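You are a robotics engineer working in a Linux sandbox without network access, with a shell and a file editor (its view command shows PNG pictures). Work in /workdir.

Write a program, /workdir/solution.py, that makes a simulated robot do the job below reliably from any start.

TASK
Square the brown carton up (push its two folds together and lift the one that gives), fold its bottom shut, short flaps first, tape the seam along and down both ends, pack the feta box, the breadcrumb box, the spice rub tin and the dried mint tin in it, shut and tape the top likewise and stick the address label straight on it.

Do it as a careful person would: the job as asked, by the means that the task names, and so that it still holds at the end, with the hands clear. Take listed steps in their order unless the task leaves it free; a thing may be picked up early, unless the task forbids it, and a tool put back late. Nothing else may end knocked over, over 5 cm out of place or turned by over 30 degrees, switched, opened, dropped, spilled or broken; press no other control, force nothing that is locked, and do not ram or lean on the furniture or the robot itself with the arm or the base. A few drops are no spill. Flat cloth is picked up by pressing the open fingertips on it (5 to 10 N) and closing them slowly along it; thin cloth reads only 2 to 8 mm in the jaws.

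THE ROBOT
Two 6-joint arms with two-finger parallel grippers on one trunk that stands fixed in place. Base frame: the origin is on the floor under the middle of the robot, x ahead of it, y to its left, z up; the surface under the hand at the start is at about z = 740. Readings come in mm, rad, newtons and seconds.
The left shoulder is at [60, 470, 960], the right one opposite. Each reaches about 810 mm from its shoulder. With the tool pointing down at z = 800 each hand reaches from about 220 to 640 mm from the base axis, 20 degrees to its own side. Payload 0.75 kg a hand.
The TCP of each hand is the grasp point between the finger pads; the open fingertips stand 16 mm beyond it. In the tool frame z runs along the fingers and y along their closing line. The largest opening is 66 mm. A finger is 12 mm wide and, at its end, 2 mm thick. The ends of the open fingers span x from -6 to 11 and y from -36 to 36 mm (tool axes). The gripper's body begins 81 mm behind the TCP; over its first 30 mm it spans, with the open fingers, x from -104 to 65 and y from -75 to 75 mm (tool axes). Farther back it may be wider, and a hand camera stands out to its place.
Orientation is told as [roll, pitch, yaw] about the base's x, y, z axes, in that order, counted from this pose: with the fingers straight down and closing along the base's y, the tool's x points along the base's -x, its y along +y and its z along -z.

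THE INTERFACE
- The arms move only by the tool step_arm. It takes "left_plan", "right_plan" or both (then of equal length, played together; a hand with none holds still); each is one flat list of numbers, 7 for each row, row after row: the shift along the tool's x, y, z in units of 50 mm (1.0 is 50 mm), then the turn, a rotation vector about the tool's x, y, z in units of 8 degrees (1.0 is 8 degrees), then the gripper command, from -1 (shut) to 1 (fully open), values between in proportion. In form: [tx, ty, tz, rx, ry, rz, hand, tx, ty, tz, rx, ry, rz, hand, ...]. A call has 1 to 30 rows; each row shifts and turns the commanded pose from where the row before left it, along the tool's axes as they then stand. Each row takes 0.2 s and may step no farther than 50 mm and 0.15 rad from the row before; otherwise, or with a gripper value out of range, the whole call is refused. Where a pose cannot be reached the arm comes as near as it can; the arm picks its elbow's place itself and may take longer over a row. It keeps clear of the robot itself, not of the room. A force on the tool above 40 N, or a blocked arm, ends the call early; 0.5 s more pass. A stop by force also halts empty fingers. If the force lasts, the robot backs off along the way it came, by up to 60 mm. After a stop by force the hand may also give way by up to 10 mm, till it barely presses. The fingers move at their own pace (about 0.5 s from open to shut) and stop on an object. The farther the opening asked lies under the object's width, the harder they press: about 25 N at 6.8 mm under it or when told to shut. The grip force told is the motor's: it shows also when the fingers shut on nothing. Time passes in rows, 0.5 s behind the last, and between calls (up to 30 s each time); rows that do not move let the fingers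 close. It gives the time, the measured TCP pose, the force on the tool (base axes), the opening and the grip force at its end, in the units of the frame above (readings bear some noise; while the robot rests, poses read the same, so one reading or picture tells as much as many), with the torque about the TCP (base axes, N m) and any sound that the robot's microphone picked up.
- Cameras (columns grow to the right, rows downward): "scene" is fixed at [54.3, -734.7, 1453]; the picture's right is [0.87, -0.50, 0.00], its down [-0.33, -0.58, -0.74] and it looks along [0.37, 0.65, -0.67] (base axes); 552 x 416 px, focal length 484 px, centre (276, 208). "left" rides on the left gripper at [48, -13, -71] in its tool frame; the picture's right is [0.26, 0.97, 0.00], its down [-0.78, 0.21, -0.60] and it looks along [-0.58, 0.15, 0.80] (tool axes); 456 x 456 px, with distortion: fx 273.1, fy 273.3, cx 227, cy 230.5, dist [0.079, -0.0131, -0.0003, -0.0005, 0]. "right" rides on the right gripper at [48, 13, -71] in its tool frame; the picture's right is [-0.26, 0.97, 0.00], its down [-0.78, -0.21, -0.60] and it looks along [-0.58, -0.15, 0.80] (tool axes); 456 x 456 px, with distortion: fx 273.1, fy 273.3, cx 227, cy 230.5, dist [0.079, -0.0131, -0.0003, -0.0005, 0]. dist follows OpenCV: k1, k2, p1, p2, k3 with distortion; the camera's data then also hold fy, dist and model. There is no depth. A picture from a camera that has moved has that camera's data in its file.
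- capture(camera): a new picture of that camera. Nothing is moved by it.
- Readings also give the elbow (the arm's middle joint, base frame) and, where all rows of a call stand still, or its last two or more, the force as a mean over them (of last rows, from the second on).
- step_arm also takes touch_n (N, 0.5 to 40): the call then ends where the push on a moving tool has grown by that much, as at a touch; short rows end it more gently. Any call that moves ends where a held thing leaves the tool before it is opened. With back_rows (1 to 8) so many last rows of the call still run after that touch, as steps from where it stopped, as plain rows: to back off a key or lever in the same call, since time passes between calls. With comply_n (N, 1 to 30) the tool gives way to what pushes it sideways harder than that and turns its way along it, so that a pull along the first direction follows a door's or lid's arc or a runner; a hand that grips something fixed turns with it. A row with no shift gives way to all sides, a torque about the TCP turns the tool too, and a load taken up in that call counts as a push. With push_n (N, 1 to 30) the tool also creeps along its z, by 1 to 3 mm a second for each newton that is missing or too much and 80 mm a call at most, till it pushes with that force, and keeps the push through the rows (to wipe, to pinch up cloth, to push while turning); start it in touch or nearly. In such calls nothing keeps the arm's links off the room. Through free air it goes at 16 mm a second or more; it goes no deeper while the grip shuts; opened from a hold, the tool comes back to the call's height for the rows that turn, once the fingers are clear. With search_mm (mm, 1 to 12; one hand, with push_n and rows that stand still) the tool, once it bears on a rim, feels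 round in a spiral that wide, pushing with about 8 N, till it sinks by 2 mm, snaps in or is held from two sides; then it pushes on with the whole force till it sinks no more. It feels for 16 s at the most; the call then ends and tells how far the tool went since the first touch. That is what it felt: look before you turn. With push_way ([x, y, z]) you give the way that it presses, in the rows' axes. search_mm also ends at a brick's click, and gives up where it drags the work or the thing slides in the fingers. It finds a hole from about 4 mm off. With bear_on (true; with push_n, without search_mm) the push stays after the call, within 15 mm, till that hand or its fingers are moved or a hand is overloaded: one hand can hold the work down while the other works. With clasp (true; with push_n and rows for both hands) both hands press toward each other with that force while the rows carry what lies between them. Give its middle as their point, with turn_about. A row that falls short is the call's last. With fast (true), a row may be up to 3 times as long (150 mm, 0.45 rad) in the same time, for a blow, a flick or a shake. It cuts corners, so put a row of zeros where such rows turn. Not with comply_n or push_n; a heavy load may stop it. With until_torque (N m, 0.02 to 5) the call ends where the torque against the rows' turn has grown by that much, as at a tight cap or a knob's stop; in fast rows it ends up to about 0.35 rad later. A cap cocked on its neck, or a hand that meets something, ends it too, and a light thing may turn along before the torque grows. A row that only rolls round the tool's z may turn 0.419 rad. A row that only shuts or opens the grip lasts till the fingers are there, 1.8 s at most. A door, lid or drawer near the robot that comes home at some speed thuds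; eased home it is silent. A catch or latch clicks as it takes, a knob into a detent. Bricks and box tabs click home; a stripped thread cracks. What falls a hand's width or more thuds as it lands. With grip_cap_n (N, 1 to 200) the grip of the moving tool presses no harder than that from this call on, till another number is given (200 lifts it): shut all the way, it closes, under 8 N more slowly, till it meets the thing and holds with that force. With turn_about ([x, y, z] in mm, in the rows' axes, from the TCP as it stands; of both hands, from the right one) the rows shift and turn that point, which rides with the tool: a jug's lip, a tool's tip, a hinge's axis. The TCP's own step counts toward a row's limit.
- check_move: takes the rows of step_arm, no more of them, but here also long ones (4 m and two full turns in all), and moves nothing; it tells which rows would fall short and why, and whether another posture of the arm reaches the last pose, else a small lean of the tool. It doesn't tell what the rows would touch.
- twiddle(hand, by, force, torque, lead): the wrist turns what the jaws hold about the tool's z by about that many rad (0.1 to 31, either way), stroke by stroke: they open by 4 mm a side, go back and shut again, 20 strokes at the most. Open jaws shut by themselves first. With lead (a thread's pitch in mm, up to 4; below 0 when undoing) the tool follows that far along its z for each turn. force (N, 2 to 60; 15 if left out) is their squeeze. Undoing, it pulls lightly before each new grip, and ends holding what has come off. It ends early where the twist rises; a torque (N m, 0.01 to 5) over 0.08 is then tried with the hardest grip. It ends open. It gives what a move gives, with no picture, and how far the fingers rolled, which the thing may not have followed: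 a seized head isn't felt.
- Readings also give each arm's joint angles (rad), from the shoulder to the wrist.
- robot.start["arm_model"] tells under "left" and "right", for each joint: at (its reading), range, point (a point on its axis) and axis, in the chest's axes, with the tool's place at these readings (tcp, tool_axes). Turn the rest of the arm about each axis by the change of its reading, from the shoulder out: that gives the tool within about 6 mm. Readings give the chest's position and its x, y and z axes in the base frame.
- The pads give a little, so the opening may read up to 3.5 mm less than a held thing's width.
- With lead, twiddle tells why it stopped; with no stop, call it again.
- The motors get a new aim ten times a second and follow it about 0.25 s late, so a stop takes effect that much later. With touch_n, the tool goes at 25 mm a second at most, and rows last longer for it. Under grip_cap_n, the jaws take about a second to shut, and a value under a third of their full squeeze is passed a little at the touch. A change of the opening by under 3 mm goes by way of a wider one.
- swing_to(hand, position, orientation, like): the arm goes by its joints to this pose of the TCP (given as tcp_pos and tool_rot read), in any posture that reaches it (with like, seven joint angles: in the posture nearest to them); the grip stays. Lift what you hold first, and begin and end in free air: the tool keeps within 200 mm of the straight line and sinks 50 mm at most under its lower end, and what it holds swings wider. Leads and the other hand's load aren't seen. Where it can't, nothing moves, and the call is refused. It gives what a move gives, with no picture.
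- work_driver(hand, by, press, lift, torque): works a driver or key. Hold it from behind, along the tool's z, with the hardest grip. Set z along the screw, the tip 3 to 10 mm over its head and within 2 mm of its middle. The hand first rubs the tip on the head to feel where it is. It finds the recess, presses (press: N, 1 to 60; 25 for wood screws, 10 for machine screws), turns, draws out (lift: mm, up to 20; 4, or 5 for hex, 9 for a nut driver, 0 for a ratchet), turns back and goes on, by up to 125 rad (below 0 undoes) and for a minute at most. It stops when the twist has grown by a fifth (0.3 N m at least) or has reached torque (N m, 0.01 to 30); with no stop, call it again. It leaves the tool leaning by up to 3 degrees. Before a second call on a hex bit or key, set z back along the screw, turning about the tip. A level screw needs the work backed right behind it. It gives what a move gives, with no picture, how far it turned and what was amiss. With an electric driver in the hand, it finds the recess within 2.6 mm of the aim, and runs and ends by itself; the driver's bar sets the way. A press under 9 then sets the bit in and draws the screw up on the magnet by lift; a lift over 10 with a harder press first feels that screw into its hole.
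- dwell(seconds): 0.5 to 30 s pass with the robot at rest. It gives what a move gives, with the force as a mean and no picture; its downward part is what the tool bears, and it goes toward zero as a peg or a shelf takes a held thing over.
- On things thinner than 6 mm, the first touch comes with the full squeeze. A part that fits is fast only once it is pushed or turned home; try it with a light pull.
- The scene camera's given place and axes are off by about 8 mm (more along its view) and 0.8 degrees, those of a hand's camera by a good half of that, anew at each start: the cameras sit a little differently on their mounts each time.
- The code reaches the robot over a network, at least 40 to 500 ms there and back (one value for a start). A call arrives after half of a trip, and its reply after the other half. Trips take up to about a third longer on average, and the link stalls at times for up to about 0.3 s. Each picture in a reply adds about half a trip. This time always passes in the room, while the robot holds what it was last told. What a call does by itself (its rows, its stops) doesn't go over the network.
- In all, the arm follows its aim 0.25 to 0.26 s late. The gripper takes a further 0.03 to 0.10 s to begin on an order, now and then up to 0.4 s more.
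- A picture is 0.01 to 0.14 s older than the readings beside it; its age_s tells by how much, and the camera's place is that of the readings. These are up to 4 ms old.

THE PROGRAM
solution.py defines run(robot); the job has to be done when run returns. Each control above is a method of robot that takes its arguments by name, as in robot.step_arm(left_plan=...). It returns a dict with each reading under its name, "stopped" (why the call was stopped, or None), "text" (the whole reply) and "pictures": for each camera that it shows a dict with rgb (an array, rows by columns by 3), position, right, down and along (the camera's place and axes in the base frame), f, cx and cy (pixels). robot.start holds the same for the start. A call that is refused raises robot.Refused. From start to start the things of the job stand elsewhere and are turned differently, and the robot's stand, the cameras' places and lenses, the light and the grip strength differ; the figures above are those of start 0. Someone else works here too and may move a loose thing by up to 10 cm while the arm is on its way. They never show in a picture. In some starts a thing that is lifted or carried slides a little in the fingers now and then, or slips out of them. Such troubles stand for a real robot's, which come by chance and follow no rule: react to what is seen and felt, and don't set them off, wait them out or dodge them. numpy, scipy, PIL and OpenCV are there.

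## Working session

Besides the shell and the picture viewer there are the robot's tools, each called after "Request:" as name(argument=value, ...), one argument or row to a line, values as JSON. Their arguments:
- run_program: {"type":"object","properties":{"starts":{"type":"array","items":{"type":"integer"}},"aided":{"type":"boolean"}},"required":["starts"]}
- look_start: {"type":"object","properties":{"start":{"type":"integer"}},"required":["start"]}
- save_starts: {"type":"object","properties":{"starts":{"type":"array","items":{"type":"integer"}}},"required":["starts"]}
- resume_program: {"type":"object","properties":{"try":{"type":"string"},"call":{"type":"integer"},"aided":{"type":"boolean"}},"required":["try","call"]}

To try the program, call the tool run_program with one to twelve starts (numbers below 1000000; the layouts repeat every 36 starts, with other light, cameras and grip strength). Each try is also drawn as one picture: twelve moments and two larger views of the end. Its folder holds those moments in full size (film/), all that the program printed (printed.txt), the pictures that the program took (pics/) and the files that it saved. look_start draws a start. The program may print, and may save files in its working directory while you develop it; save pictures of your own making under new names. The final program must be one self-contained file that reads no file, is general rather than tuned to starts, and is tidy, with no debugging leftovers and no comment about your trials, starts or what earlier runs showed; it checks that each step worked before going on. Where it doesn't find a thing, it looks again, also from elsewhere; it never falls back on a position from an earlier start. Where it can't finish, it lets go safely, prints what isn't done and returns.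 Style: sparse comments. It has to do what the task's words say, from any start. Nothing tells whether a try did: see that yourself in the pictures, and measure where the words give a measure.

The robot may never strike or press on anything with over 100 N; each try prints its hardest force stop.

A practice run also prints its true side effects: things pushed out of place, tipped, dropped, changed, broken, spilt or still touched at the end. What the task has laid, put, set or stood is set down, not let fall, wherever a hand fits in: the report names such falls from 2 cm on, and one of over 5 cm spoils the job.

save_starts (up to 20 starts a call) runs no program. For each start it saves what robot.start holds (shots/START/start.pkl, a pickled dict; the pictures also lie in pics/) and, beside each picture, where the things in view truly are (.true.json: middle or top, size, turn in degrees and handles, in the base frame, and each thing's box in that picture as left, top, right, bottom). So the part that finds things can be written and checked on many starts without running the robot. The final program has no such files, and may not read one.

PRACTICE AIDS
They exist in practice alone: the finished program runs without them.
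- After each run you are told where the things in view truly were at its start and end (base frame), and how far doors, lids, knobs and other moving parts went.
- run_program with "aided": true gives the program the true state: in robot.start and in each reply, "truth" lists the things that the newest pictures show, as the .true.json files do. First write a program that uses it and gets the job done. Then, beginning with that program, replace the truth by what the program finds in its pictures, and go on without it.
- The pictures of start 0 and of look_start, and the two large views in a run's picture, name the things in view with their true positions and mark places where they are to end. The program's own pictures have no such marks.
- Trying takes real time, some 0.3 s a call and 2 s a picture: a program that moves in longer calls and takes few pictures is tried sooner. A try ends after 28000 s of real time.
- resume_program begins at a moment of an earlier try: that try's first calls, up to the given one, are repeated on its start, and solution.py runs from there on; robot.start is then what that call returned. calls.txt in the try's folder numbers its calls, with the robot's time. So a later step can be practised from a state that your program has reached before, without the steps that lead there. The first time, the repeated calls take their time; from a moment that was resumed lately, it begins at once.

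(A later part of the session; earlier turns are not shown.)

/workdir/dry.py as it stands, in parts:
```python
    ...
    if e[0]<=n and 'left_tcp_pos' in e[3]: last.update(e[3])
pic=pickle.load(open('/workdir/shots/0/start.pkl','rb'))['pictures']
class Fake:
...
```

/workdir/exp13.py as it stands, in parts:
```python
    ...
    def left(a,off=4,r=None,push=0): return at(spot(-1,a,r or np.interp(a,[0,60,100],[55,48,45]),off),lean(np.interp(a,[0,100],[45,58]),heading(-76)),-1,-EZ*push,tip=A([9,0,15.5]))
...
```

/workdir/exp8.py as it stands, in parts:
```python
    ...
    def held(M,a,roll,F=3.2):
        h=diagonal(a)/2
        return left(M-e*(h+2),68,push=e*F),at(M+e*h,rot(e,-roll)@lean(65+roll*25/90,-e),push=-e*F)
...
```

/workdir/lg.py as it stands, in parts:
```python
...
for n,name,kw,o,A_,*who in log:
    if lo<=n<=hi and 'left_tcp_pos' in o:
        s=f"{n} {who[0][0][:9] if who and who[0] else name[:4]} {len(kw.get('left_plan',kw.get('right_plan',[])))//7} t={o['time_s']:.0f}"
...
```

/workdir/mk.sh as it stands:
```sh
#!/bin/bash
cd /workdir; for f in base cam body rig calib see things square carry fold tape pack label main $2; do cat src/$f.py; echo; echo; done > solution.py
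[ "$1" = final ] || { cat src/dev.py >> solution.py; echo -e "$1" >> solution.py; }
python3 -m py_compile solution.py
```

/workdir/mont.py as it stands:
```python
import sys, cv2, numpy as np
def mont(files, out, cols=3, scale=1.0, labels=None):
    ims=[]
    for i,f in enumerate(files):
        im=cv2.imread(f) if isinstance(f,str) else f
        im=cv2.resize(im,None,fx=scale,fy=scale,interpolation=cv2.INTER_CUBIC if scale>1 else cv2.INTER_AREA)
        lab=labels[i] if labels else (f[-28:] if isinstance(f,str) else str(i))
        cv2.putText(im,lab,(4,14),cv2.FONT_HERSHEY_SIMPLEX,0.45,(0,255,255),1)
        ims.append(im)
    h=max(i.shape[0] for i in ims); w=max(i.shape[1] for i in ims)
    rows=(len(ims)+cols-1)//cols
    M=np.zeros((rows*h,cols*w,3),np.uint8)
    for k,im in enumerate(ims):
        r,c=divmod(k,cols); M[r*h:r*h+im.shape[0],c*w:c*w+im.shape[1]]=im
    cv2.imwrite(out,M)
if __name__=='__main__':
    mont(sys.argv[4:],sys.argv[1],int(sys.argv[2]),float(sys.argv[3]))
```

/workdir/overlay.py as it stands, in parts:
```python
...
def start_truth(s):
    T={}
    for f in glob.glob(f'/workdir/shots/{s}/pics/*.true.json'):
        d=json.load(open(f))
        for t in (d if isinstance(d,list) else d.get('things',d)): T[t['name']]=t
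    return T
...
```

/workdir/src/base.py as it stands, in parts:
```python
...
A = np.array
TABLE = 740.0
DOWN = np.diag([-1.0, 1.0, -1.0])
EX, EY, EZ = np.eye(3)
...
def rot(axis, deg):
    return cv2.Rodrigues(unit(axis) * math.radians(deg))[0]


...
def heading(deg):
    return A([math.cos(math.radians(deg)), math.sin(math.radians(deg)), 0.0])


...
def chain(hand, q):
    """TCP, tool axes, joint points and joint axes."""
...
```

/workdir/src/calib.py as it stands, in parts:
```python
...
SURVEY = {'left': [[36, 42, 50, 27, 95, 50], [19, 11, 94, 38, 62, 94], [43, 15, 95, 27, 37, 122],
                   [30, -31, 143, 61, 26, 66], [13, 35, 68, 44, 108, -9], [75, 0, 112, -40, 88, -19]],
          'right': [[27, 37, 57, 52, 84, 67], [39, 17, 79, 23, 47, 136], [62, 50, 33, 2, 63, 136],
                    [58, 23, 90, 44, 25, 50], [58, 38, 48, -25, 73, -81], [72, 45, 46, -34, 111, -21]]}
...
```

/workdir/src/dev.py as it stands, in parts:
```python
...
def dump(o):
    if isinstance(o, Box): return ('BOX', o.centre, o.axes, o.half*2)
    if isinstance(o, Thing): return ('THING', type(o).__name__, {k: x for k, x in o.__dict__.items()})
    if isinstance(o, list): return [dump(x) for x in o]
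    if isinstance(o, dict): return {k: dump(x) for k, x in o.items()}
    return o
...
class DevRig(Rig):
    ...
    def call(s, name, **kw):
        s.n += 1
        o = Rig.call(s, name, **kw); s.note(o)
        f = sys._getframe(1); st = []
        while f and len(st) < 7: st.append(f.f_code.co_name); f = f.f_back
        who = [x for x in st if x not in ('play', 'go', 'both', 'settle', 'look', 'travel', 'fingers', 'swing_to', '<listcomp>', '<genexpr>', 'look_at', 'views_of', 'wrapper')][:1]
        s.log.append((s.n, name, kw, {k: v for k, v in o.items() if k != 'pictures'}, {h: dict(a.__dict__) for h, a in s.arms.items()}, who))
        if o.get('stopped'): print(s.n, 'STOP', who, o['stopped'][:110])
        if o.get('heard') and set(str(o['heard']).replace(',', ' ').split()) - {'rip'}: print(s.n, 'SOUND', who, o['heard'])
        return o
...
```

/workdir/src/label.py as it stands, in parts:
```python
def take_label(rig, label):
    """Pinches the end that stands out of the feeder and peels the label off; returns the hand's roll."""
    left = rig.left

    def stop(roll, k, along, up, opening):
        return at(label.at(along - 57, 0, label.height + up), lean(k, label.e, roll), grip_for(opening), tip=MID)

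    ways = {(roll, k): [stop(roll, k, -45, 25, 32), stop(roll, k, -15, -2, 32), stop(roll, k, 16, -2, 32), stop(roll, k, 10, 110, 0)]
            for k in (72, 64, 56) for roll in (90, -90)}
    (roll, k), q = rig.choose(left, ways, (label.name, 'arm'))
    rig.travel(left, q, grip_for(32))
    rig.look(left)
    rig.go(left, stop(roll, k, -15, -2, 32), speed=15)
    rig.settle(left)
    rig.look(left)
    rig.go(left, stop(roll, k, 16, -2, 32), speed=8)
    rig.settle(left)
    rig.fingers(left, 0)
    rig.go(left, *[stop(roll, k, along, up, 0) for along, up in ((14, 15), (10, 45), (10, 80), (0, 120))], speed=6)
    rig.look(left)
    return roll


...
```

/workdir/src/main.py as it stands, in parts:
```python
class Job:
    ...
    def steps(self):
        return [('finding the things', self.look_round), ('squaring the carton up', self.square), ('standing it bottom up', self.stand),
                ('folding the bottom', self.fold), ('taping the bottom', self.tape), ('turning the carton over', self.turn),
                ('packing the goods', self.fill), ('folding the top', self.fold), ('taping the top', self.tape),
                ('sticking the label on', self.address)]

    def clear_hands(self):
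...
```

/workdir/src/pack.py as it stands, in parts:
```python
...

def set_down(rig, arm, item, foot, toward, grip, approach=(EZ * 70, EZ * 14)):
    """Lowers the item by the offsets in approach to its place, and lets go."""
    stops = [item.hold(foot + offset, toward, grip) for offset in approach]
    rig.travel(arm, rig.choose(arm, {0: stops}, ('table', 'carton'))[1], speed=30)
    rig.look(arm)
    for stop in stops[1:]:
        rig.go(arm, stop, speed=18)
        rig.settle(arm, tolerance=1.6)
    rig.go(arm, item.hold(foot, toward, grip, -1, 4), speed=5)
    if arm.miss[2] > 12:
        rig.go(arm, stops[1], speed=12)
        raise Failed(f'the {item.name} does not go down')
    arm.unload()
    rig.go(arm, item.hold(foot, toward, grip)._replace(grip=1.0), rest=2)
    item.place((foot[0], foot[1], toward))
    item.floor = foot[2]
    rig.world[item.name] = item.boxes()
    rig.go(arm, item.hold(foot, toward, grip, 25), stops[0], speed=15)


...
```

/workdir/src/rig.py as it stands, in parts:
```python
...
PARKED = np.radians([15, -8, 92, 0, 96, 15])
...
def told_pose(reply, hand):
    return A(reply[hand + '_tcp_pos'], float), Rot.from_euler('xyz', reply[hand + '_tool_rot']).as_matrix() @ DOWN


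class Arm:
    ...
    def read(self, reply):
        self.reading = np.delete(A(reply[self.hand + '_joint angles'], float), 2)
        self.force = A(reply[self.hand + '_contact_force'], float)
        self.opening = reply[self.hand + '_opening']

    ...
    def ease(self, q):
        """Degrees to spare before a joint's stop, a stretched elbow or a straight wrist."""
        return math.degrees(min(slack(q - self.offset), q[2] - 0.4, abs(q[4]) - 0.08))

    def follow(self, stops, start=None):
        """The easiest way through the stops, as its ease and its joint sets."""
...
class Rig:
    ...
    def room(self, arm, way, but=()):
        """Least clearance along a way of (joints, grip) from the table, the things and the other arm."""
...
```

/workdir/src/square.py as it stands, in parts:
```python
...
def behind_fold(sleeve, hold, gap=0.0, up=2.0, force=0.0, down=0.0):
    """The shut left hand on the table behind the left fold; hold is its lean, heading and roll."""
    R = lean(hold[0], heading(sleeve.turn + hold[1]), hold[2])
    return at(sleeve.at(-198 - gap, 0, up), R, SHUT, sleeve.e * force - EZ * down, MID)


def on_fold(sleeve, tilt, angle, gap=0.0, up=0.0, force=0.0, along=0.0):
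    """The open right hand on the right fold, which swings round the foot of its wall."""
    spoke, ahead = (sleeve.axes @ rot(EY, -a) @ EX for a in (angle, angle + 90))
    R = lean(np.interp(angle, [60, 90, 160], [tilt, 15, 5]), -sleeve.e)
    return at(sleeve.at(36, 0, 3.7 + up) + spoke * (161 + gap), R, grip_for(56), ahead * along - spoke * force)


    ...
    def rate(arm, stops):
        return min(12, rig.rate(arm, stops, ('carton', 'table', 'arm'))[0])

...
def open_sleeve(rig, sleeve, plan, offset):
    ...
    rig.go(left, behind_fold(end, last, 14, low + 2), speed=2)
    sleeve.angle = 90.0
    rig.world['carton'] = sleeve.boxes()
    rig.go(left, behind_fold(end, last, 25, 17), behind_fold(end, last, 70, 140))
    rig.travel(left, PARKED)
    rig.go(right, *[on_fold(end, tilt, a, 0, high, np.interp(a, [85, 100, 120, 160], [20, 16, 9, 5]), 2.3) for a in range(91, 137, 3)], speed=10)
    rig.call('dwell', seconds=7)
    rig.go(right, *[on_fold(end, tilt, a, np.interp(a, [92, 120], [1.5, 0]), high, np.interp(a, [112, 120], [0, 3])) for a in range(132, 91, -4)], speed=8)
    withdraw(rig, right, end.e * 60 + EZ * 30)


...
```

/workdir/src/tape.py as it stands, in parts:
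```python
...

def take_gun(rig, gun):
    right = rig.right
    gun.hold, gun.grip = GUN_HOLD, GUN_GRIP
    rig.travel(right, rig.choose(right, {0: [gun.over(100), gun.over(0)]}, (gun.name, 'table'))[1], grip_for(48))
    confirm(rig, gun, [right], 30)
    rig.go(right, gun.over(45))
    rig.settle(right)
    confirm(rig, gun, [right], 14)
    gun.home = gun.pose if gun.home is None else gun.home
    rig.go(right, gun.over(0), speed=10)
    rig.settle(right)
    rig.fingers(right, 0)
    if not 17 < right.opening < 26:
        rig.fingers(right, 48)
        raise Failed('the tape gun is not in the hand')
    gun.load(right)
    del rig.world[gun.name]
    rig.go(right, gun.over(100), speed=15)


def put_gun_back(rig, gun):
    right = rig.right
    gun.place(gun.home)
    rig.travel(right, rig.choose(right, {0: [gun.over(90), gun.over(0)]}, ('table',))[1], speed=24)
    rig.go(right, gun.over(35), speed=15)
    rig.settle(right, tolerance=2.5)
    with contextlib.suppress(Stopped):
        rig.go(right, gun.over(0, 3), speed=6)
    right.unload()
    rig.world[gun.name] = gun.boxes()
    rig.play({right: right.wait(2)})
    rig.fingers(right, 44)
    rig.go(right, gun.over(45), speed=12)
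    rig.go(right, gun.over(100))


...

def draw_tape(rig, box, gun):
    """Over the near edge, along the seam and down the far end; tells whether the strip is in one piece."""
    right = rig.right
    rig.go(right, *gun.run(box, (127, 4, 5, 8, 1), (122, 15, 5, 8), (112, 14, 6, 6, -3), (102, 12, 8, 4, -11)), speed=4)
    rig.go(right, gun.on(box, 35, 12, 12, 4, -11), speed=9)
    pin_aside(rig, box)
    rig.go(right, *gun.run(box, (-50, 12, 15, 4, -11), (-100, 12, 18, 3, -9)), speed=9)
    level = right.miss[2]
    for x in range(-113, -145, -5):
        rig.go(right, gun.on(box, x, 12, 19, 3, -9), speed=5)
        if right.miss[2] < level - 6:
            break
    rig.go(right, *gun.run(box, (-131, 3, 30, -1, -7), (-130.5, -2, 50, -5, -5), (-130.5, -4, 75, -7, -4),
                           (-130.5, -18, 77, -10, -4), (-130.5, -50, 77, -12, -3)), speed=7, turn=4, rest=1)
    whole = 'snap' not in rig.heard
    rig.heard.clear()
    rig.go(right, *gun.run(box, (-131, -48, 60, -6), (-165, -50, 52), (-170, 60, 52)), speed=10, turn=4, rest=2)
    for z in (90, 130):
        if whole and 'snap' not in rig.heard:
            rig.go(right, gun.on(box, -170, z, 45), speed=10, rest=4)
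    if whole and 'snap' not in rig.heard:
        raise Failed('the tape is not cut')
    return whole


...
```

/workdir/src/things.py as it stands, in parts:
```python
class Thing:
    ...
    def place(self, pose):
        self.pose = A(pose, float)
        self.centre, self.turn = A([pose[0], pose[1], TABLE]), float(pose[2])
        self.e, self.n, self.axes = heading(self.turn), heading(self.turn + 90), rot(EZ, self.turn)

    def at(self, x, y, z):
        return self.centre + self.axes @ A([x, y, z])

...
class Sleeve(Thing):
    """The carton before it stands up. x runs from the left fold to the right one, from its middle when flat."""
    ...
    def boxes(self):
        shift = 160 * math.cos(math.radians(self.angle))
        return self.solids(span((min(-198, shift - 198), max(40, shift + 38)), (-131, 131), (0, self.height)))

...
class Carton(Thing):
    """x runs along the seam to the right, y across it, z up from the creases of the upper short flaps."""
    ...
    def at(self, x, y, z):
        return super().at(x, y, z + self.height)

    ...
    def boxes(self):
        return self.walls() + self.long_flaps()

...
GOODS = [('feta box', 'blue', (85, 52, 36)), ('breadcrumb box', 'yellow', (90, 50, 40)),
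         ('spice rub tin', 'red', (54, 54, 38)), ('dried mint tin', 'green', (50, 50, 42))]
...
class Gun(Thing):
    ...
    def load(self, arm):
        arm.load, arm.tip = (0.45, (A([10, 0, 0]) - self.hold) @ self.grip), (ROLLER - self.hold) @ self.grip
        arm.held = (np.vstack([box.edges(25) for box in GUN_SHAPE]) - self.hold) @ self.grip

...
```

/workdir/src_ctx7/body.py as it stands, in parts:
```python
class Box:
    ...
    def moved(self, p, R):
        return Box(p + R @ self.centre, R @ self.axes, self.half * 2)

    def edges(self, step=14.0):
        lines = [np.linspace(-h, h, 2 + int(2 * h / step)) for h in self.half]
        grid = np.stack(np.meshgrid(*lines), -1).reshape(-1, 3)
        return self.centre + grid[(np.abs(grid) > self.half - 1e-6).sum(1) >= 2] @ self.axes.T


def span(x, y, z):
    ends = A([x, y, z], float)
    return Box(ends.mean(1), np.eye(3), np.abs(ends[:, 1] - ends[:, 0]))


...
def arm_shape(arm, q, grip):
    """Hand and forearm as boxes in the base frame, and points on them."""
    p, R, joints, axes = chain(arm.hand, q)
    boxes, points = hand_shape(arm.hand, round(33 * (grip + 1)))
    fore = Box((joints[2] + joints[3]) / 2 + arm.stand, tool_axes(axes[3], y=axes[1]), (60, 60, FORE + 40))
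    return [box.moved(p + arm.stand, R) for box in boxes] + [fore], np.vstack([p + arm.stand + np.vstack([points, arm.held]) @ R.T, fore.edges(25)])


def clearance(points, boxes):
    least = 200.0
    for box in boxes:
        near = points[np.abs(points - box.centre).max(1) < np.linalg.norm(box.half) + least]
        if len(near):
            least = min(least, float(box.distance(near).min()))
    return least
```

```bash
cd /workdir; cat > mklay.py <<'E'
from lib import *
import overlay
LS=pickle.load(open('layouts_seen.pkl','rb')); out={}
for s in range(36):
    T=overlay.start_truth(s); L={}; c=T.get('brown carton')
    if c: cen,yaw=A(c['centre'],float),c['yaw']
    else: i=T['brown carton inside']; yaw=i['yaw']; cen=A(i['top'])+44.5*heading(yaw+90)
    L['carton']=A([*(cen+79*heading(yaw))[:2],yaw])
    for n in [g[0] for g in GOODS]+['address label']: t=T[n]; L[n]=A([*t['centre'][:2],t['yaw']+90*(t['size'][0]<t['size'][1])],float)
    g,sc=LS[s]['gun']
    if g is None: g=A([450,-560,0.])
    elif abs(g[2])>30: g=A([*(g[:2]+rot(EZ,g[2])[:2,:2]@(35.5,10)-(35.5,10)),0.])
    if s in (32,33,7): g=A([450,-470,0.])
    L['tape gun']=g; L['foot']=max(float(LS[s]['foot']),630); out[s]=L
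for d in sorted(glob.glob('runs/*/log.pkl')):
    if int(d[5:8])<59: continue
    s=int(d.split('start')[1].split('/')[0].split('_')[0])%36; V=pickle.load(open(d,'rb'))['views']
    for v in V:
        if v['n']>45: break
        for t in v['truth'] or []:
            if t['name']=='red tape gun': out[s]['tape gun']=A([*t['centre'][:2],t['yaw']],float); out[s]['real']=1
            if t['name']=='carton leaflet': out[s]['leaflet']=A([*(A(t['centre'])-96*heading(t['yaw']+90))[:2],t['yaw']+90])
pickle.dump(out,open('lay0.pkl','wb')); print([s for s in out if 'real' in out[s]])
E
cat > harness.py <<'E'
"""Kinematic run over layouts: harness.py FIRST LAST layouts... [-v]"""
from lib import *
import io, contextlib as cl
LAY=pickle.load(open('/workdir/lay0.pkl','rb')); verbose='-v' in sys.argv
start=pickle.load(open('/workdir/shots/0/start.pkl','rb'))
def stack():
    f=sys._getframe(1); S={}
    while f: S.setdefault(f.f_code.co_name,f); f=f.f_back
    return S
class Fake:
    Refused=type('Refused',(Exception,),{}); start=start; rows=0; held={}
    def reply(s):
        o=dict(start); o['stopped']=None; S=stack(); o['heard']='rip' if 'draw_tape' not in S or rig.heard else 'snap'; o['time_s']=s.rows*.2
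        for h,a in rig.arms.items():
            q=a.goal-a.offset; o[h+'_joint angles']=np.insert(q,2,0).tolist(); p,R=chain(h,q)[:2]
            if 'fingers' in S and S['fingers'].f_locals['arm'] is a: s.held[h]=21 if 'take_gun' in S else S['pick_up'].f_locals['item'].size[1]-1 if 'pick_up' in S else 0
            if a.grip>-.99: s.held[h]=0
            o[h+'_tcp_pos']=p.tolist(); o[h+'_tool_rot']=Rot.from_matrix(R@DOWN).as_euler('xyz').tolist(); o[h+'_opening']=max(33*(a.grip+1),s.held.get(h,0))
        return o
    def step_arm(s,**k): s.rows+=max(len(v)//7 for n,v in k.items() if n.endswith('plan'))+4; return s.reply()
    def swing_to(s,**k): s.rows+=6; return s.reply()
    def dwell(s,seconds): s.rows+=5*seconds; return s.reply()
SKIP=('play','go','both','settle','travel','fingers','look_at','views_of','choose','<listcomp>','withdraw','stack','who','check','inspect','locate','__exit__')
def who(): return [n for n in stack() if n not in SKIP][0]
class HRig(Rig):
    def look(s,arm): s.robot.rows+=3; s.pics+=1; return None
    def choose(s,arm,options,but=('carton','table','arm'),enough=12.):
        o,q=Rig.choose(s,arm,options,but,enough); sc=s.rate(arm,options[o],but)[0]
        if verbose: print('   pick',who(),arm.hand,round(sc),o)
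        if sc<5: s.notes.append(f'{who()}:{arm.hand[0]}={sc:.0f}')
        return o,q
    def play(s,plans,rest=0):
        n=max(map(len,plans.values())); worst={}; w=who(); S=stack()
        skip={'carton'}|{f.f_locals[k].name for f in S.values() for k in ('item','gun','label') if f.f_code.co_name in ('pick_up','set_down','take_gun','put_gun_back','take_label') and k in f.f_locals}|{'flaps'}
        for i in sorted({*range(0,n,3),n-1}):
            B={}
            for a in s.arms.values():
                q,g=plans[a][min(i,len(plans[a])-1)][:2] if a in plans else (a.goal,a.grip); B[a.hand]=arm_shape(a,q,g)
                if a not in plans: continue
                P=B[a.hand][1][:-len(a.held)] if 0 else B[a.hand][1]
                D={k:clearance(P,b) for k,b in s.world.items() if k not in skip and not (a.load and w in ('set_down','pick_up'))}; D['lim']=a.ease(q)+2*('travel' in S)*9
                for k,d in D.items(): worst[a.hand[0]+':'+k[:6]]=min(worst.get(a.hand[0]+':'+k[:6],1e3),round(d))
            worst['hands']=min(worst.get('hands',1e3),round(clearance(B['left'][1],B['right'][0])))
        for k,d in worst.items():
            if d<(1 if 'lim' in k else 4): s.bad[w+':'+k]=min(s.bad.get(w+':'+k,99),d)
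        return Rig.play(s,plans,rest)
def calibrate(rig):
    rig.swing_to(rig.left,PARKED); rig.swing_to(rig.right,np.radians(SURVEY['right'][-1])); rig.robot.rows+=200; return []
def find(self,views,reach): return (L.pop(self.name) if self.name in L else self.pose),1.
for C in (Sleeve,Carton,Item,Gun,Label): C.find=find
Sleeve.gauge=Carton.gauge=lambda s,v:1.
gun_error=lambda *a:(0,0); tape_cover=lambda *a:1.
def leaflet_boxes(views):
    p=L.get('leaflet',(L['foot'],-280,0)); return [span((0,10),(-215,215),(0,330)).moved(A([*p[:2],TABLE]),rot(EZ,p[2])@rot(EY,36))]
goals={}; _dw,_drag,_os=drag_ways,drag,open_sleeve
def drag_ways(rig,path):
    w=_dw(rig,path)
    if rig.right in w: goals[id(w[rig.right])]=(path[-1].pose,w)
    return w
def drag(rig,ways): _drag(rig,ways); g=goals[id(ways[rig.right])][0]; rig.notes.append(f'drag{len(ways)}{(g-job.sleeve.pose).round().astype(int)}'); job.sleeve.place(g)
def open_sleeve(rig,sleeve,plan,offset): rig.notes.append(f'{plan[0][:2]}/{plan[1]}>{plan[2].at(-198,0,0)[:2].round().astype(int)}{plan[3][:2]}'.replace(', ',',')); _os(rig,sleeve,plan,offset)
if os.path.exists('/workdir/harness_extra.py'): exec(open('/workdir/harness_extra.py').read())
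args=[int(a) for a in sys.argv[1:] if a!='-v']
for s in args[2:]:
    L=dict(LAY[s]); robot=Fake(); rig=HRig(robot); rig.notes=[]; rig.bad={}; rig.pics=0; job=Job(rig); t0=time.time(); out=io.StringIO()
    try:
        with cl.redirect_stdout(sys.stdout if verbose else out):
            for k,(name,step) in enumerate(job.steps()):
                if k<args[1]: step()
                if k<args[0]: rig.notes,rig.bad=[],{}
            if args[1]>9: job.clear_hands()
        res='ok'
    except Failed as e: res=f'FAILED {e}'
    except Exception: traceback.print_exc(limit=-3); res='EXC'
    print(s,res,f't={robot.rows*.2:.0f} p={rig.pics} cpu={time.time()-t0:.0f}',*rig.notes,*[f'{k}={d}' for k,d in rig.bad.items()],*set(out.getvalue().splitlines()),flush=True)
E
cat > hall.sh <<'E'
#!/bin/bash
cd /workdir; export OMP_NUM_THREADS=1 OPENBLAS_NUM_THREADS=1; a=$1; b=$2; shift 2; S=${@:-$(seq 0 35)}
echo $S | tr ' ' '\n' | xargs -P2 -n2 python3 harness.py $a $b | sort -n
E
chmod +x hall.sh; python3 mklay.py; timeout 500 python3 harness.py 0 10 25
```

```text
[]
25 EXC t=46 p=12 cpu=0Traceback (most recent call last):
  File "/workdir/src/things.py", line 282, in survey
    views = calibrate(rig)
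  File "/workdir/src/calib.py", line 157, in calibrate
    adjust([rig.left, rig.right], views, [level_features(v) for v in views])
                                          ~~~~~~~~~~~~~~^^^
  File "/workdir/src/calib.py", line 32, in level_features
    uv = view.project(P).astype(np.float32)
         ^^^^^^^^^^^^
AttributeError: 'NoneType' object has no attribute 'project'
```

```bash
cd /workdir; sed -i "s|^from lib import \*|exec(open('/workdir/lib.py').read())|" harness.py; timeout 500 python3 harness.py 0 10 25
```

```text
25 FAILED the carton does not square up t=73 p=27 cpu=211 Trouble: there is no room to square the carton
```

```bash
cd /workdir; cat > harness_extra.py <<'E'
_sp=squaring_plan; _n=[0]
def squaring_plan(rig,sleeve,ends):
    r=_sp(rig,sleeve,ends); _n[0]+=1
    if _n[0]==1:
        print([(round(e[0]),e[1].at(-198,0,0)[:2].round(),e[2]) for e in ends], r[0], {k:round(clearance(np.vstack([b.edges() for b in sleeve.boxes()]),v)) for k,v in rig.world.items()},file=sys.stderr)
        for k in (35,40,29):
            for h in (20,5): 
                e,w=rig.left.follow([behind_fold(sleeve,(k,h,-90),12,60),behind_fold(sleeve,(k,h,-90))]); print(k,h,round(e),w and round(rig.room(rig.left,w,('carton','table','arm'))),file=sys.stderr)
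        end=ends[0][1]
        for a in (2,50,90,136): print(a,rig.rate(rig.right,[on_fold(end if a>2 else sleeve,25,a)]*2,('carton','table','arm'))[0],file=sys.stderr)
        sys.exit()
    return r
E
timeout 500 python3 harness.py 0 2 25
```

```text
[(10, array([ 350., -150.]), (44, -10, -90)), (6, array([ 400., -144.]), (44, 10, -90)), (2, array([ 325., -160.]), (44, 10, -90)), (0, array([ 385., -165.]), (44, 10, -90)), (0, array([ 370., -185.]), (48, 20, -90)), (0, array([ 310., -195.]), (44, -10, -90)), (-2, array([ 340., -200.]), (44, 0, -90))] 0.531846421856244 {'leaflet': 84, 'feta box': 200, 'breadcrumb box': 200, 'spice rub tin': 145, 'dried mint tin': 151, 'address label': 44, 'tape gun': 53, 'carton': 0, 'board': 114}
35 20 14 11
35 5 10 6
40 20 15 10
40 5 11 -2
29 20 12 15
29 5 8 14
2 -2.559663795175993
50 44.75845498467251
90 57.13055495453754
136 51.12048910796052
```

```bash
cd /workdir; rm harness_extra.py; ./mk.sh 'LAST=1\nSTAY=1'
```

```text
(no output)
```

Request:
run_program(
  starts=[3,5,7,11,15,16,19,26,29,32,33,34],
  aided=true,
)

```text
start 3: the program ran to its end; ended at 49 s after 32 calls; force stops 0; side effects: none; picture: runs/059_start3/film.png
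truly, at the start (base frame, mm): feta box middle [428.0, 229.0, 766.0], turned -94.0 degrees; brown carton inside top [415.0, -141.0, 823.0], turned -125.0 degrees; breadcrumb box middle [332.0, 236.0, 768.0], turned -94.0 degrees; spice rub tin middle [420.0, 120.0, 767.0], turned 176.0 degrees; dried mint tin middle [324.0, 127.0, 769.0], turned 176.0 degrees; address label middle [591.0, 68.0, 815.0], turned -95.0 degrees; brown carton back bottom flap middle [285.0, -245.0, 751.0], turned to 0.0 degrees (shut 90.0, open 0.0); brown carton front bottom flap middle [377.0, -114.0, 742.0], turned to 0.0 degrees (shut 90.0, open 0.0); brown carton left bottom flap middle [400.0, -87.0, 748.0], turned to 0.0 degrees (shut 90.0, open 0.0); brown carton right bottom flap middle [269.0, -276.0, 745.0], turned to -0.0 degrees (shut 90.0, open 0.0); brown carton back wall middle [360.0, -297.0, 751.0], turned to 178.0 degrees (shut 90.0, open 0.0); brown carton left wall middle [472.0, -137.0, 748.0], turned to 2.0 degrees (shut 90.0, open 0.0); brown carton right wall middle [340.0, -326.0, 745.0], turned to 2.0 degrees (shut 90.0, open 0.0); goods board middle [376.0, 185.0, 744.0], turned 176.0 degrees; brown carton back top flap middle [435.0, -349.0, 751.0], turned to 0.0 degrees (shut 90.0, open 0.0); brown carton front top flap middle [527.0, -218.0, 742.0], turned to 0.0 degrees (shut 90.0, open 0.0)
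truly, at the end (base frame, mm): brown carton middle [452.0, -166.0, 742.0], turned -125.0 degrees; feta box middle [428.0, 229.0, 766.0], turned -94.0 degrees; brown carton inside top [415.0, -141.0, 823.0], turned -125.0 degrees; breadcrumb box middle [332.0, 236.0, 768.0], turned -94.0 degrees; spice rub tin middle [420.0, 120.0, 767.0], turned 176.0 degrees; dried mint tin middle [324.0, 127.0, 769.0], turned 176.0 degrees; address label middle [591.0, 68.0, 815.0], turned -95.0 degrees; red tape gun middle [434.0, -551.0, 769.0], turned 3.0 degrees; brown carton right top flap middle [412.0, -376.0, 745.0], turned to -0.0 degrees (shut 90.0, open 0.0); brown carton back top flap middle [435.0, -349.0, 751.0], turned to 0.0 degrees (shut 90.0, open 0.0); brown carton right wall middle [340.0, -326.0, 745.0], turned to 2.0 degrees (shut 90.0, open 0.0); brown carton back wall middle [360.0, -297.0, 751.0], turned to 178.0 degrees (shut 90.0, open 0.0); brown carton right bottom flap middle [269.0, -276.0, 745.0], turned to -0.0 degrees (shut 90.0, open 0.0); brown carton back bottom flap middle [285.0, -245.0, 751.0], turned to 0.0 degrees (shut 90.0, open 0.0); goods board middle [376.0, 185.0, 744.0], turned 176.0 degrees; brown carton front top flap middle [527.0, -218.0, 742.0], turned to 0.0 degrees (shut 90.0, open 0.0)
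truly, parts that move: brown carton back bottom flap turns from 90 (shut) to 0 (open) degrees: 0 at the start, 0 to 0 on the way, 0 at the end; brown carton front bottom flap turns from 90 (shut) to 0 (open) degrees: 0 at the start, 0 to 0 on the way, 0 at the end; brown carton left bottom flap turns from 90 (shut) to 0 (open) degrees: 0 at the start, 0 to 0 on the way, 0 at the end; brown carton right bottom flap turns from 90 (shut) to 0 (open) degrees: -0 at the start, -0 to -0 on the way, -0 at the end; brown carton back wall turns from 90 (shut) to 0 (open) degrees: 178 at the start, 178 to 178 on the way, 178 at the end; brown carton left wall turns from 90 (shut) to 0 (open) degrees: 2 at the start, 2 to 2 on the way, 2 at the end; brown carton right wall turns from 90 (shut) to 0 (open) degrees: 2 at the start, 2 to 2 on the way, 2 at the end; brown carton back top flap turns from 90 (shut) to 0 (open) degrees: 0 at the start, 0 to 0 on the way, 0 at the end
32 see feta box 15 0.83 [423. 229.  88.] mv=167 err=-5,0,1.8
32 see breadcrumb box 15 0.83 [326. 237.  86.] mv=198 err=-6,1,0.2
32 see spice rub tin 15 0.88 [414. 120.   0.] mv=18 err=-6,0,0.0
32 see dried mint tin 15 0.81 [319. 127.   0.] mv=81 err=-5,0,0.0
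32 see address label 15 0.82 [586.  67.  -4.] mv=17 err=-5,-1,0.5
32 see tape gun 15 0.95 [ 424. -552.    2.] mv=33 err=-10,-1,-0.6
32 see carton 15 0.29 [ 402. -235. -125.] mv=132 err=-5,-4,0.1 0.0 2
DONE 0 finding the things call 32 t 49 real 132

start 5: the program ran to its end; ended at 56 s after 32 calls; force stops 0; side effects: none; picture: runs/059_start5/film.png
truly, at the start (base frame, mm): brown carton middle [465.0, -120.0, 742.0], turned -101.0 degrees; feta box middle [337.0, 256.0, 766.0], turned 3.0 degrees; brown carton inside top [421.0, -112.0, 823.0], turned -101.0 degrees; breadcrumb box middle [342.0, 160.0, 768.0], turned 3.0 degrees; spice rub tin middle [447.0, 261.0, 767.0], turned -87.0 degrees; dried mint tin middle [452.0, 165.0, 769.0], turned -87.0 degrees; address label middle [580.0, 163.0, 815.0], turned -69.0 degrees; goods board middle [388.0, 210.0, 744.0], turned -87.0 degrees; brown carton front bottom flap middle [375.0, -102.0, 742.0], turned to 0.0 degrees (shut 90.0, open 0.0); brown carton left bottom flap middle [386.0, -69.0, 748.0], turned to 0.0 degrees (shut 90.0, open 0.0); brown carton back bottom flap middle [344.0, -259.0, 751.0], turned to 0.0 degrees (shut 90.0, open 0.0); brown carton left wall middle [472.0, -86.0, 748.0], turned to 2.0 degrees (shut 90.0, open 0.0); brown carton right bottom flap middle [341.0, -295.0, 745.0], turned to -0.0 degrees (shut 90.0, open 0.0); brown carton back wall middle [434.0, -277.0, 751.0], turned to 178.0 degrees (shut 90.0, open 0.0); label feeder middle [604.0, 173.0, 777.0], turned -69.0 degrees; brown carton right wall middle [427.0, -312.0, 745.0], turned to 2.0 degrees (shut 90.0, open 0.0)
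truly, at the end (base frame, mm): brown carton middle [465.0, -120.0, 742.0], turned -101.0 degrees; feta box middle [337.0, 256.0, 766.0], turned 3.0 degrees; brown carton inside top [421.0, -112.0, 823.0], turned -101.0 degrees; breadcrumb box middle [342.0, 160.0, 768.0], turned 3.0 degrees; spice rub tin middle [447.0, 261.0, 767.0], turned -87.0 degrees; dried mint tin middle [452.0, 165.0, 769.0], turned -87.0 degrees; address label middle [580.0, 163.0, 815.0], turned -69.0 degrees; red tape gun middle [441.0, -486.0, 769.0], turned -21.0 degrees; brown carton right wall middle [427.0, -312.0, 745.0], turned to 2.0 degrees (shut 90.0, open 0.0); brown carton right bottom flap middle [341.0, -295.0, 745.0], turned to -0.0 degrees (shut 90.0, open 0.0); brown carton right top flap middle [513.0, -329.0, 745.0], turned to -0.0 degrees (shut 90.0, open 0.0); brown carton back wall middle [434.0, -277.0, 751.0], turned to 178.0 degrees (shut 90.0, open 0.0); brown carton back bottom flap middle [344.0, -259.0, 751.0], turned to 0.0 degrees (shut 90.0, open 0.0); brown carton back top flap middle [523.0, -295.0, 751.0], turned to 0.0 degrees (shut 90.0, open 0.0); goods board middle [388.0, 210.0, 744.0], turned -87.0 degrees
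truly, parts that move: brown carton front bottom flap turns from 90 (shut) to 0 (open) degrees: 0 at the start, 0 to 0 on the way, 0 at the end; brown carton left bottom flap turns from 90 (shut) to 0 (open) degrees: 0 at the start, 0 to 0 on the way, 0 at the end; brown carton back bottom flap turns from 90 (shut) to 0 (open) degrees: 0 at the start, 0 to 0 on the way, 0 at the end; brown carton left wall turns from 90 (shut) to 0 (open) degrees: 2 at the start, 2 to 2 on the way, 2 at the end; brown carton right bottom flap turns from 90 (shut) to 0 (open) degrees: -0 at the start, -0 to -0 on the way, -0 at the end; brown carton back wall turns from 90 (shut) to 0 (open) degrees: 178 at the start, 178 to 178 on the way, 178 at the end; brown carton right wall turns from 90 (shut) to 0 (open) degrees: 2 at the start, 2 to 2 on the way, 2 at the end; brown carton right top flap turns from 90 (shut) to 0 (open) degrees: -0 at the start, -0 to -0 on the way, -0 at the end
32 see feta box 15 0.83 [341. 259.   4.] mv=145 err=4,3,1.5
32 see breadcrumb box 15 0.83 [346. 163.   3.] mv=66 err=4,3,0.0
32 see spice rub tin 15 0.79 [451. 264.   0.] mv=143 err=4,3,0.0
32 see dried mint tin 15 0.81 [456. 169.   0.] mv=68 err=4,4,0.0
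32 see address label 15 0.80 [584. 168.  22.] mv=108 err=4,5,1.5
32 see tape gun 15 0.64 [ 449. -481.  -21.] mv=96 err=8,5,-0.1
32 see carton 15 0.30 [ 458. -197. -101.] mv=84 err=8,0,0.1 0.0 2
DONE 0 finding the things call 32 t 56 real 153

start 7: the program ran to its end; ended at 49 s after 32 calls; force stops 0; side effects: none; picture: runs/059_start7/film.png
truly, at the start (base frame, mm): brown carton middle [422.0, -60.0, 742.0], turned -90.0 degrees; feta box middle [425.0, 255.0, 766.0], turned 177.0 degrees; brown carton inside top [377.0, -60.0, 823.0], turned -90.0 degrees; breadcrumb box middle [431.0, 351.0, 768.0], turned 177.0 degrees; spice rub tin middle [315.0, 261.0, 767.0], turned 87.0 degrees; dried mint tin middle [321.0, 357.0, 769.0], turned 87.0 degrees; address label middle [581.0, 160.0, 815.0], turned -90.0 degrees; brown carton left bottom flap middle [335.0, -25.0, 748.0], turned to 0.0 degrees (shut 90.0, open 0.0); brown carton front bottom flap middle [331.0, -60.0, 742.0], turned to 0.0 degrees (shut 90.0, open 0.0); goods board middle [380.0, 306.0, 744.0], turned 87.0 degrees; brown carton left wall middle [422.0, -25.0, 748.0], turned to 2.0 degrees (shut 90.0, open 0.0); brown carton back bottom flap middle [331.0, -220.0, 751.0], turned to 0.0 degrees (shut 90.0, open 0.0); brown carton back wall middle [422.0, -220.0, 751.0], turned to 178.0 degrees (shut 90.0, open 0.0); brown carton right bottom flap middle [335.0, -255.0, 745.0], turned to -0.0 degrees (shut 90.0, open 0.0); brown carton left top flap middle [509.0, -25.0, 748.0], turned to 0.0 degrees (shut 90.0, open 0.0); brown carton front top flap middle [513.0, -60.0, 742.0], turned to 0.0 degrees (shut 90.0, open 0.0)
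truly, at the end (base frame, mm): brown carton middle [422.0, -60.0, 742.0], turned -90.0 degrees; feta box middle [425.0, 255.0, 766.0], turned 177.0 degrees; brown carton inside top [377.0, -60.0, 823.0], turned -90.0 degrees; breadcrumb box middle [431.0, 351.0, 768.0], turned 177.0 degrees; spice rub tin middle [315.0, 261.0, 767.0], turned 87.0 degrees; dried mint tin middle [321.0, 357.0, 769.0], turned 87.0 degrees; address label middle [581.0, 160.0, 815.0], turned -90.0 degrees; red tape gun middle [442.0, -470.0, 769.0], turned 0.0 degrees; goods board middle [380.0, 306.0, 744.0], turned 87.0 degrees; brown carton right bottom flap middle [335.0, -255.0, 745.0], turned to -0.0 degrees (shut 90.0, open 0.0); brown carton right wall middle [422.0, -255.0, 745.0], turned to 2.0 degrees (shut 90.0, open 0.0); brown carton back bottom flap middle [331.0, -220.0, 751.0], turned to 0.0 degrees (shut 90.0, open 0.0); brown carton right top flap middle [509.0, -255.0, 745.0], turned to -0.0 degrees (shut 90.0, open 0.0); brown carton back wall middle [422.0, -220.0, 751.0], turned to 178.0 degrees (shut 90.0, open 0.0); brown carton back top flap middle [513.0, -220.0, 751.0], turned to 0.0 degrees (shut 90.0, open 0.0)
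truly, parts that move: brown carton left bottom flap turns from 90 (shut) to 0 (open) degrees: 0 at the start, 0 to 0 on the way, 0 at the end; brown carton front bottom flap turns from 90 (shut) to 0 (open) degrees: 0 at the start, 0 to 0 on the way, 0 at the end; brown carton left wall turns from 90 (shut) to 0 (open) degrees: 2 at the start, 2 to 2 on the way, 2 at the end; brown carton back bottom flap turns from 90 (shut) to 0 (open) degrees: 0 at the start, 0 to 0 on the way, 0 at the end; brown carton back wall turns from 90 (shut) to 0 (open) degrees: 178 at the start, 178 to 178 on the way, 178 at the end; brown carton right bottom flap turns from 90 (shut) to 0 (open) degrees: -0 at the start, -0 to -0 on the way, -0 at the end; brown carton left top flap turns from 90 (shut) to 0 (open) degrees: 0 at the start, 0 to 0 on the way, 0 at the end; brown carton front top flap turns from 90 (shut) to 0 (open) degrees: 0 at the start, 0 to 0 on the way, 0 at the end
32 see feta box 15 0.79 [426. 253.  -1.] mv=127 err=1,-2,2.2
32 see breadcrumb box 15 0.82 [431. 351.  -2.] mv=225 err=-0,0,0.8
32 see spice rub tin 15 0.79 [316. 259.   0.] mv=153 err=1,-2,-0.0
32 see dried mint tin 15 0.75 [322. 355.   0.] mv=238 err=1,-2,-0.0
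32 see address label 15 0.77 [581. 158.  -1.] mv=79 err=-0,-2,-0.8
32 see tape gun 15 1.12 [ 439. -472.    0.] mv=69 err=-3,-2,0.1
32 see carton 15 0.30 [ 422. -143.  -90.] mv=108 err=-0,-4,0.0 0.0 2
DONE 0 finding the things call 32 t 49 real 140

start 11: the program ran to its end; ended at 51 s after 32 calls; force stops 0; side effects: none; picture: runs/059_start11/film.png
truly, at the start (base frame, mm): feta box middle [335.0, 109.0, 766.0], turned -3.0 degrees; brown carton inside top [381.0, -257.0, 823.0], turned -4.0 degrees; breadcrumb box middle [330.0, 14.0, 768.0], turned -3.0 degrees; spice rub tin middle [445.0, 103.0, 767.0], turned -93.0 degrees; dried mint tin middle [439.0, 7.0, 769.0], turned -93.0 degrees; address label middle [576.0, 25.0, 815.0], turned -92.0 degrees; brown carton front bottom flap middle [378.0, -304.0, 742.0], turned to 0.0 degrees (shut 90.0, open 0.0); brown carton left bottom flap middle [343.0, -297.0, 748.0], turned to 0.0 degrees (shut 90.0, open 0.0); brown carton back bottom flap middle [537.0, -314.0, 751.0], turned to 0.0 degrees (shut 90.0, open 0.0); brown carton left wall middle [349.0, -210.0, 748.0], turned to 2.0 degrees (shut 90.0, open 0.0); brown carton back wall middle [543.0, -223.0, 751.0], turned to 178.0 degrees (shut 90.0, open 0.0); brown carton front top flap middle [390.0, -121.0, 742.0], turned to 0.0 degrees (shut 90.0, open 0.0); brown carton left top flap middle [354.0, -123.0, 748.0], turned to 0.0 degrees (shut 90.0, open 0.0); brown carton back top flap middle [549.0, -132.0, 751.0], turned to 0.0 degrees (shut 90.0, open 0.0); goods board middle [380.0, 59.0, 744.0], turned -93.0 degrees; carton leaflet middle [758.0, -290.0, 873.0], turned -95.0 degrees
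truly, at the end (base frame, mm): feta box middle [335.0, 109.0, 766.0], turned -3.0 degrees; breadcrumb box middle [330.0, 14.0, 768.0], turned -3.0 degrees; spice rub tin middle [445.0, 103.0, 767.0], turned -93.0 degrees; dried mint tin middle [439.0, 7.0, 769.0], turned -93.0 degrees; address label middle [576.0, 25.0, 815.0], turned -92.0 degrees; red tape gun middle [481.0, -638.0, 769.0], turned -22.0 degrees; brown carton left bottom flap middle [343.0, -297.0, 748.0], turned to 0.0 degrees (shut 90.0, open 0.0); brown carton front bottom flap middle [378.0, -304.0, 742.0], turned to 0.0 degrees (shut 90.0, open 0.0); brown carton back bottom flap middle [537.0, -314.0, 751.0], turned to 0.0 degrees (shut 90.0, open 0.0); brown carton right bottom flap middle [572.0, -313.0, 745.0], turned to -0.0 degrees (shut 90.0, open 0.0); brown carton left wall middle [349.0, -210.0, 748.0], turned to 2.0 degrees (shut 90.0, open 0.0); brown carton back wall middle [543.0, -223.0, 751.0], turned to 178.0 degrees (shut 90.0, open 0.0)
truly, parts that move: brown carton front bottom flap turns from 90 (shut) to 0 (open) degrees: 0 at the start, 0 to 0 on the way, 0 at the end; brown carton left bottom flap turns from 90 (shut) to 0 (open) degrees: 0 at the start, 0 to 0 on the way, 0 at the end; brown carton back bottom flap turns from 90 (shut) to 0 (open) degrees: 0 at the start, 0 to 0 on the way, 0 at the end; brown carton left wall turns from 90 (shut) to 0 (open) degrees: 2 at the start, 2 to 2 on the way, 2 at the end; brown carton back wall turns from 90 (shut) to 0 (open) degrees: 178 at the start, 178 to 178 on the way, 178 at the end; brown carton front top flap turns from 90 (shut) to 0 (open) degrees: 0 at the start, 0 to 0 on the way, 0 at the end; brown carton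 left top flap turns from 90 (shut) to 0 (open) degrees: 0 at the start, 0 to 0 on the way, 0 at the end; brown carton back top flap turns from 90 (shut) to 0 (open) degrees: 0 at the start, 0 to 0 on the way, 0 at the end
32 see feta box 15 0.84 [337. 114.  -4.] mv=68 err=2,5,-0.8
32 see breadcrumb box 15 0.81 [332.  17.  -2.] mv=133 err=2,3,1.5
32 see spice rub tin 15 0.71 [448. 107.   0.] mv=53 err=3,4,-0.0
32 see dried mint tin 15 0.81 [443.  11.   0.] mv=127 err=4,4,-0.0
32 see address label 15 0.83 [579.  29.  -2.] mv=54 err=3,4,0.5
32 see tape gun 15 0.91 [ 486. -635.  -22.] mv=140 err=5,3,0.5
32 see carton 15 0.32 [ 467. -214.   -4.] mv=270 err=5,3,0.1 0.0
DONE 0 finding the things call 32 t 50 real 124

start 15: the program ran to its end; ended at 55 s after 32 calls; force stops 0; side effects: none; picture: runs/059_start15/film.png
truly, at the start (base frame, mm): feta box middle [327.0, 109.0, 766.0], turned -3.0 degrees; brown carton inside top [418.0, -225.0, 823.0], turned -91.0 degrees; breadcrumb box middle [323.0, 13.0, 768.0], turned -3.0 degrees; spice rub tin middle [437.0, 104.0, 767.0], turned -93.0 degrees; dried mint tin middle [433.0, 8.0, 769.0], turned -93.0 degrees; address label middle [577.0, 53.0, 815.0], turned -96.0 degrees; brown carton back wall middle [459.0, -386.0, 751.0], turned to 178.0 degrees (shut 90.0, open 0.0); brown carton back bottom flap middle [368.0, -384.0, 751.0], turned to 0.0 degrees (shut 90.0, open 0.0); brown carton right wall middle [459.0, -421.0, 745.0], turned to 2.0 degrees (shut 90.0, open 0.0); goods board middle [373.0, 59.0, 744.0], turned -93.0 degrees; brown carton right bottom flap middle [371.0, -419.0, 745.0], turned to -0.0 degrees (shut 90.0, open 0.0); brown carton back top flap middle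 [551.0, -388.0, 751.0], turned to 0.0 degrees (shut 90.0, open 0.0); brown carton right top flap middle [546.0, -423.0, 745.0], turned to -0.0 degrees (shut 90.0, open 0.0); red tape gun middle [437.0, -586.0, 769.0], turned 2.0 degrees; brown carton front bottom flap middle [371.0, -224.0, 742.0], turned to 0.0 degrees (shut 90.0, open 0.0); brown carton left wall middle [463.0, -191.0, 748.0], turned to 2.0 degrees (shut 90.0, open 0.0)
truly, at the end (base frame, mm): brown carton middle [463.0, -226.0, 742.0], turned -91.0 degrees; feta box middle [327.0, 109.0, 766.0], turned -3.0 degrees; brown carton inside top [418.0, -225.0, 823.0], turned -91.0 degrees; breadcrumb box middle [323.0, 13.0, 768.0], turned -3.0 degrees; spice rub tin middle [437.0, 104.0, 767.0], turned -93.0 degrees; dried mint tin middle [433.0, 8.0, 769.0], turned -93.0 degrees; address label middle [577.0, 53.0, 815.0], turned -96.0 degrees; red tape gun middle [437.0, -586.0, 769.0], turned 2.0 degrees; brown carton right bottom flap middle [371.0, -419.0, 745.0], turned to -0.0 degrees (shut 90.0, open 0.0); brown carton back bottom flap middle [368.0, -384.0, 751.0], turned to 0.0 degrees (shut 90.0, open 0.0); brown carton right wall middle [459.0, -421.0, 745.0], turned to 2.0 degrees (shut 90.0, open 0.0); brown carton back wall middle [459.0, -386.0, 751.0], turned to 178.0 degrees (shut 90.0, open 0.0); brown carton right top flap middle [546.0, -423.0, 745.0], turned to -0.0 degrees (shut 90.0, open 0.0); brown carton back top flap middle [551.0, -388.0, 751.0], turned to 0.0 degrees (shut 90.0, open 0.0); brown carton front bottom flap middle [371.0, -224.0, 742.0], turned to 0.0 degrees (shut 90.0, open 0.0); brown carton left bottom flap middle [376.0, -189.0, 748.0], turned to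 0.0 degrees (shut 90.0, open 0.0)
truly, parts that move: brown carton back wall turns from 90 (shut) to 0 (open) degrees: 178 at the start, 178 to 178 on the way, 178 at the end; brown carton back bottom flap turns from 90 (shut) to 0 (open) degrees: 0 at the start, 0 to 0 on the way, 0 at the end; brown carton right wall turns from 90 (shut) to 0 (open) degrees: 2 at the start, 2 to 2 on the way, 2 at the end; brown carton right bottom flap turns from 90 (shut) to 0 (open) degrees: -0 at the start, -0 to -0 on the way, -0 at the end; brown carton back top flap turns from 90 (shut) to 0 (open) degrees: 0 at the start, 0 to 0 on the way, 0 at the end; brown carton right top flap turns from 90 (shut) to 0 (open) degrees: -0 at the start, -0 to -0 on the way, -0 at the end; brown carton front bottom flap turns from 90 (shut) to 0 (open) degrees: 0 at the start, 0 to 0 on the way, 0 at the end; brown carton left wall turns from 90 (shut) to 0 (open) degrees: 2 at the start, 2 to 2 on the way, 2 at the end
32 see feta box 15 0.92 [321. 107.  -4.] mv=85 err=-6,-2,-0.8
32 see breadcrumb box 15 0.89 [317.  10.  -4.] mv=150 err=-6,-3,-1.5
32 see spice rub tin 15 0.84 [431. 102.   0.] mv=42 err=-6,-2,-0.0
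32 see dried mint tin 15 0.83 [427.   6.   0.] mv=127 err=-6,-2,-0.0
32 see address label 15 0.79 [569.  53.  -6.] mv=39 err=-8,-0,0.0
32 see tape gun 15 0.98 [ 433. -587.    3.] mv=56 err=-4,-1,1.1
32 see carton 15 0.26 [ 456. -308.  -91.] mv=62 err=-5,-3,0.4 0.0 2
DONE 0 finding the things call 32 t 55 real 136

start 16: the program ran to its end; ended at 58 s after 32 calls; force stops 0; side effects: none; picture: runs/059_start16/film.png
truly, at the start (base frame, mm): brown carton middle [423.0, -169.0, 742.0], turned -96.0 degrees; feta box middle [308.0, 27.0, 766.0], turned 92.0 degrees; brown carton inside top [379.0, -164.0, 823.0], turned -96.0 degrees; breadcrumb box middle [403.0, 30.0, 768.0], turned 92.0 degrees; spice rub tin middle [304.0, 136.0, 767.0], turned 2.0 degrees; dried mint tin middle [400.0, 139.0, 769.0], turned 2.0 degrees; address label middle [573.0, 103.0, 815.0], turned -110.0 degrees; goods board middle [354.0, 76.0, 744.0], turned 2.0 degrees; brown carton left bottom flap middle [340.0, -125.0, 748.0], turned to 0.0 degrees (shut 90.0, open 0.0); brown carton front bottom flap middle [332.0, -159.0, 742.0], turned to 0.0 degrees (shut 90.0, open 0.0); brown carton left wall middle [427.0, -135.0, 748.0], turned to 2.0 degrees (shut 90.0, open 0.0); brown carton back bottom flap middle [315.0, -318.0, 751.0], turned to 0.0 degrees (shut 90.0, open 0.0); brown carton back wall middle [405.0, -328.0, 751.0], turned to 178.0 degrees (shut 90.0, open 0.0); brown carton right bottom flap middle [314.0, -353.0, 745.0], turned to -0.0 degrees (shut 90.0, open 0.0); brown carton left top flap middle [514.0, -144.0, 748.0], turned to 0.0 degrees (shut 90.0, open 0.0); brown carton front top flap middle [514.0, -180.0, 742.0], turned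 to 0.0 degrees (shut 90.0, open 0.0)
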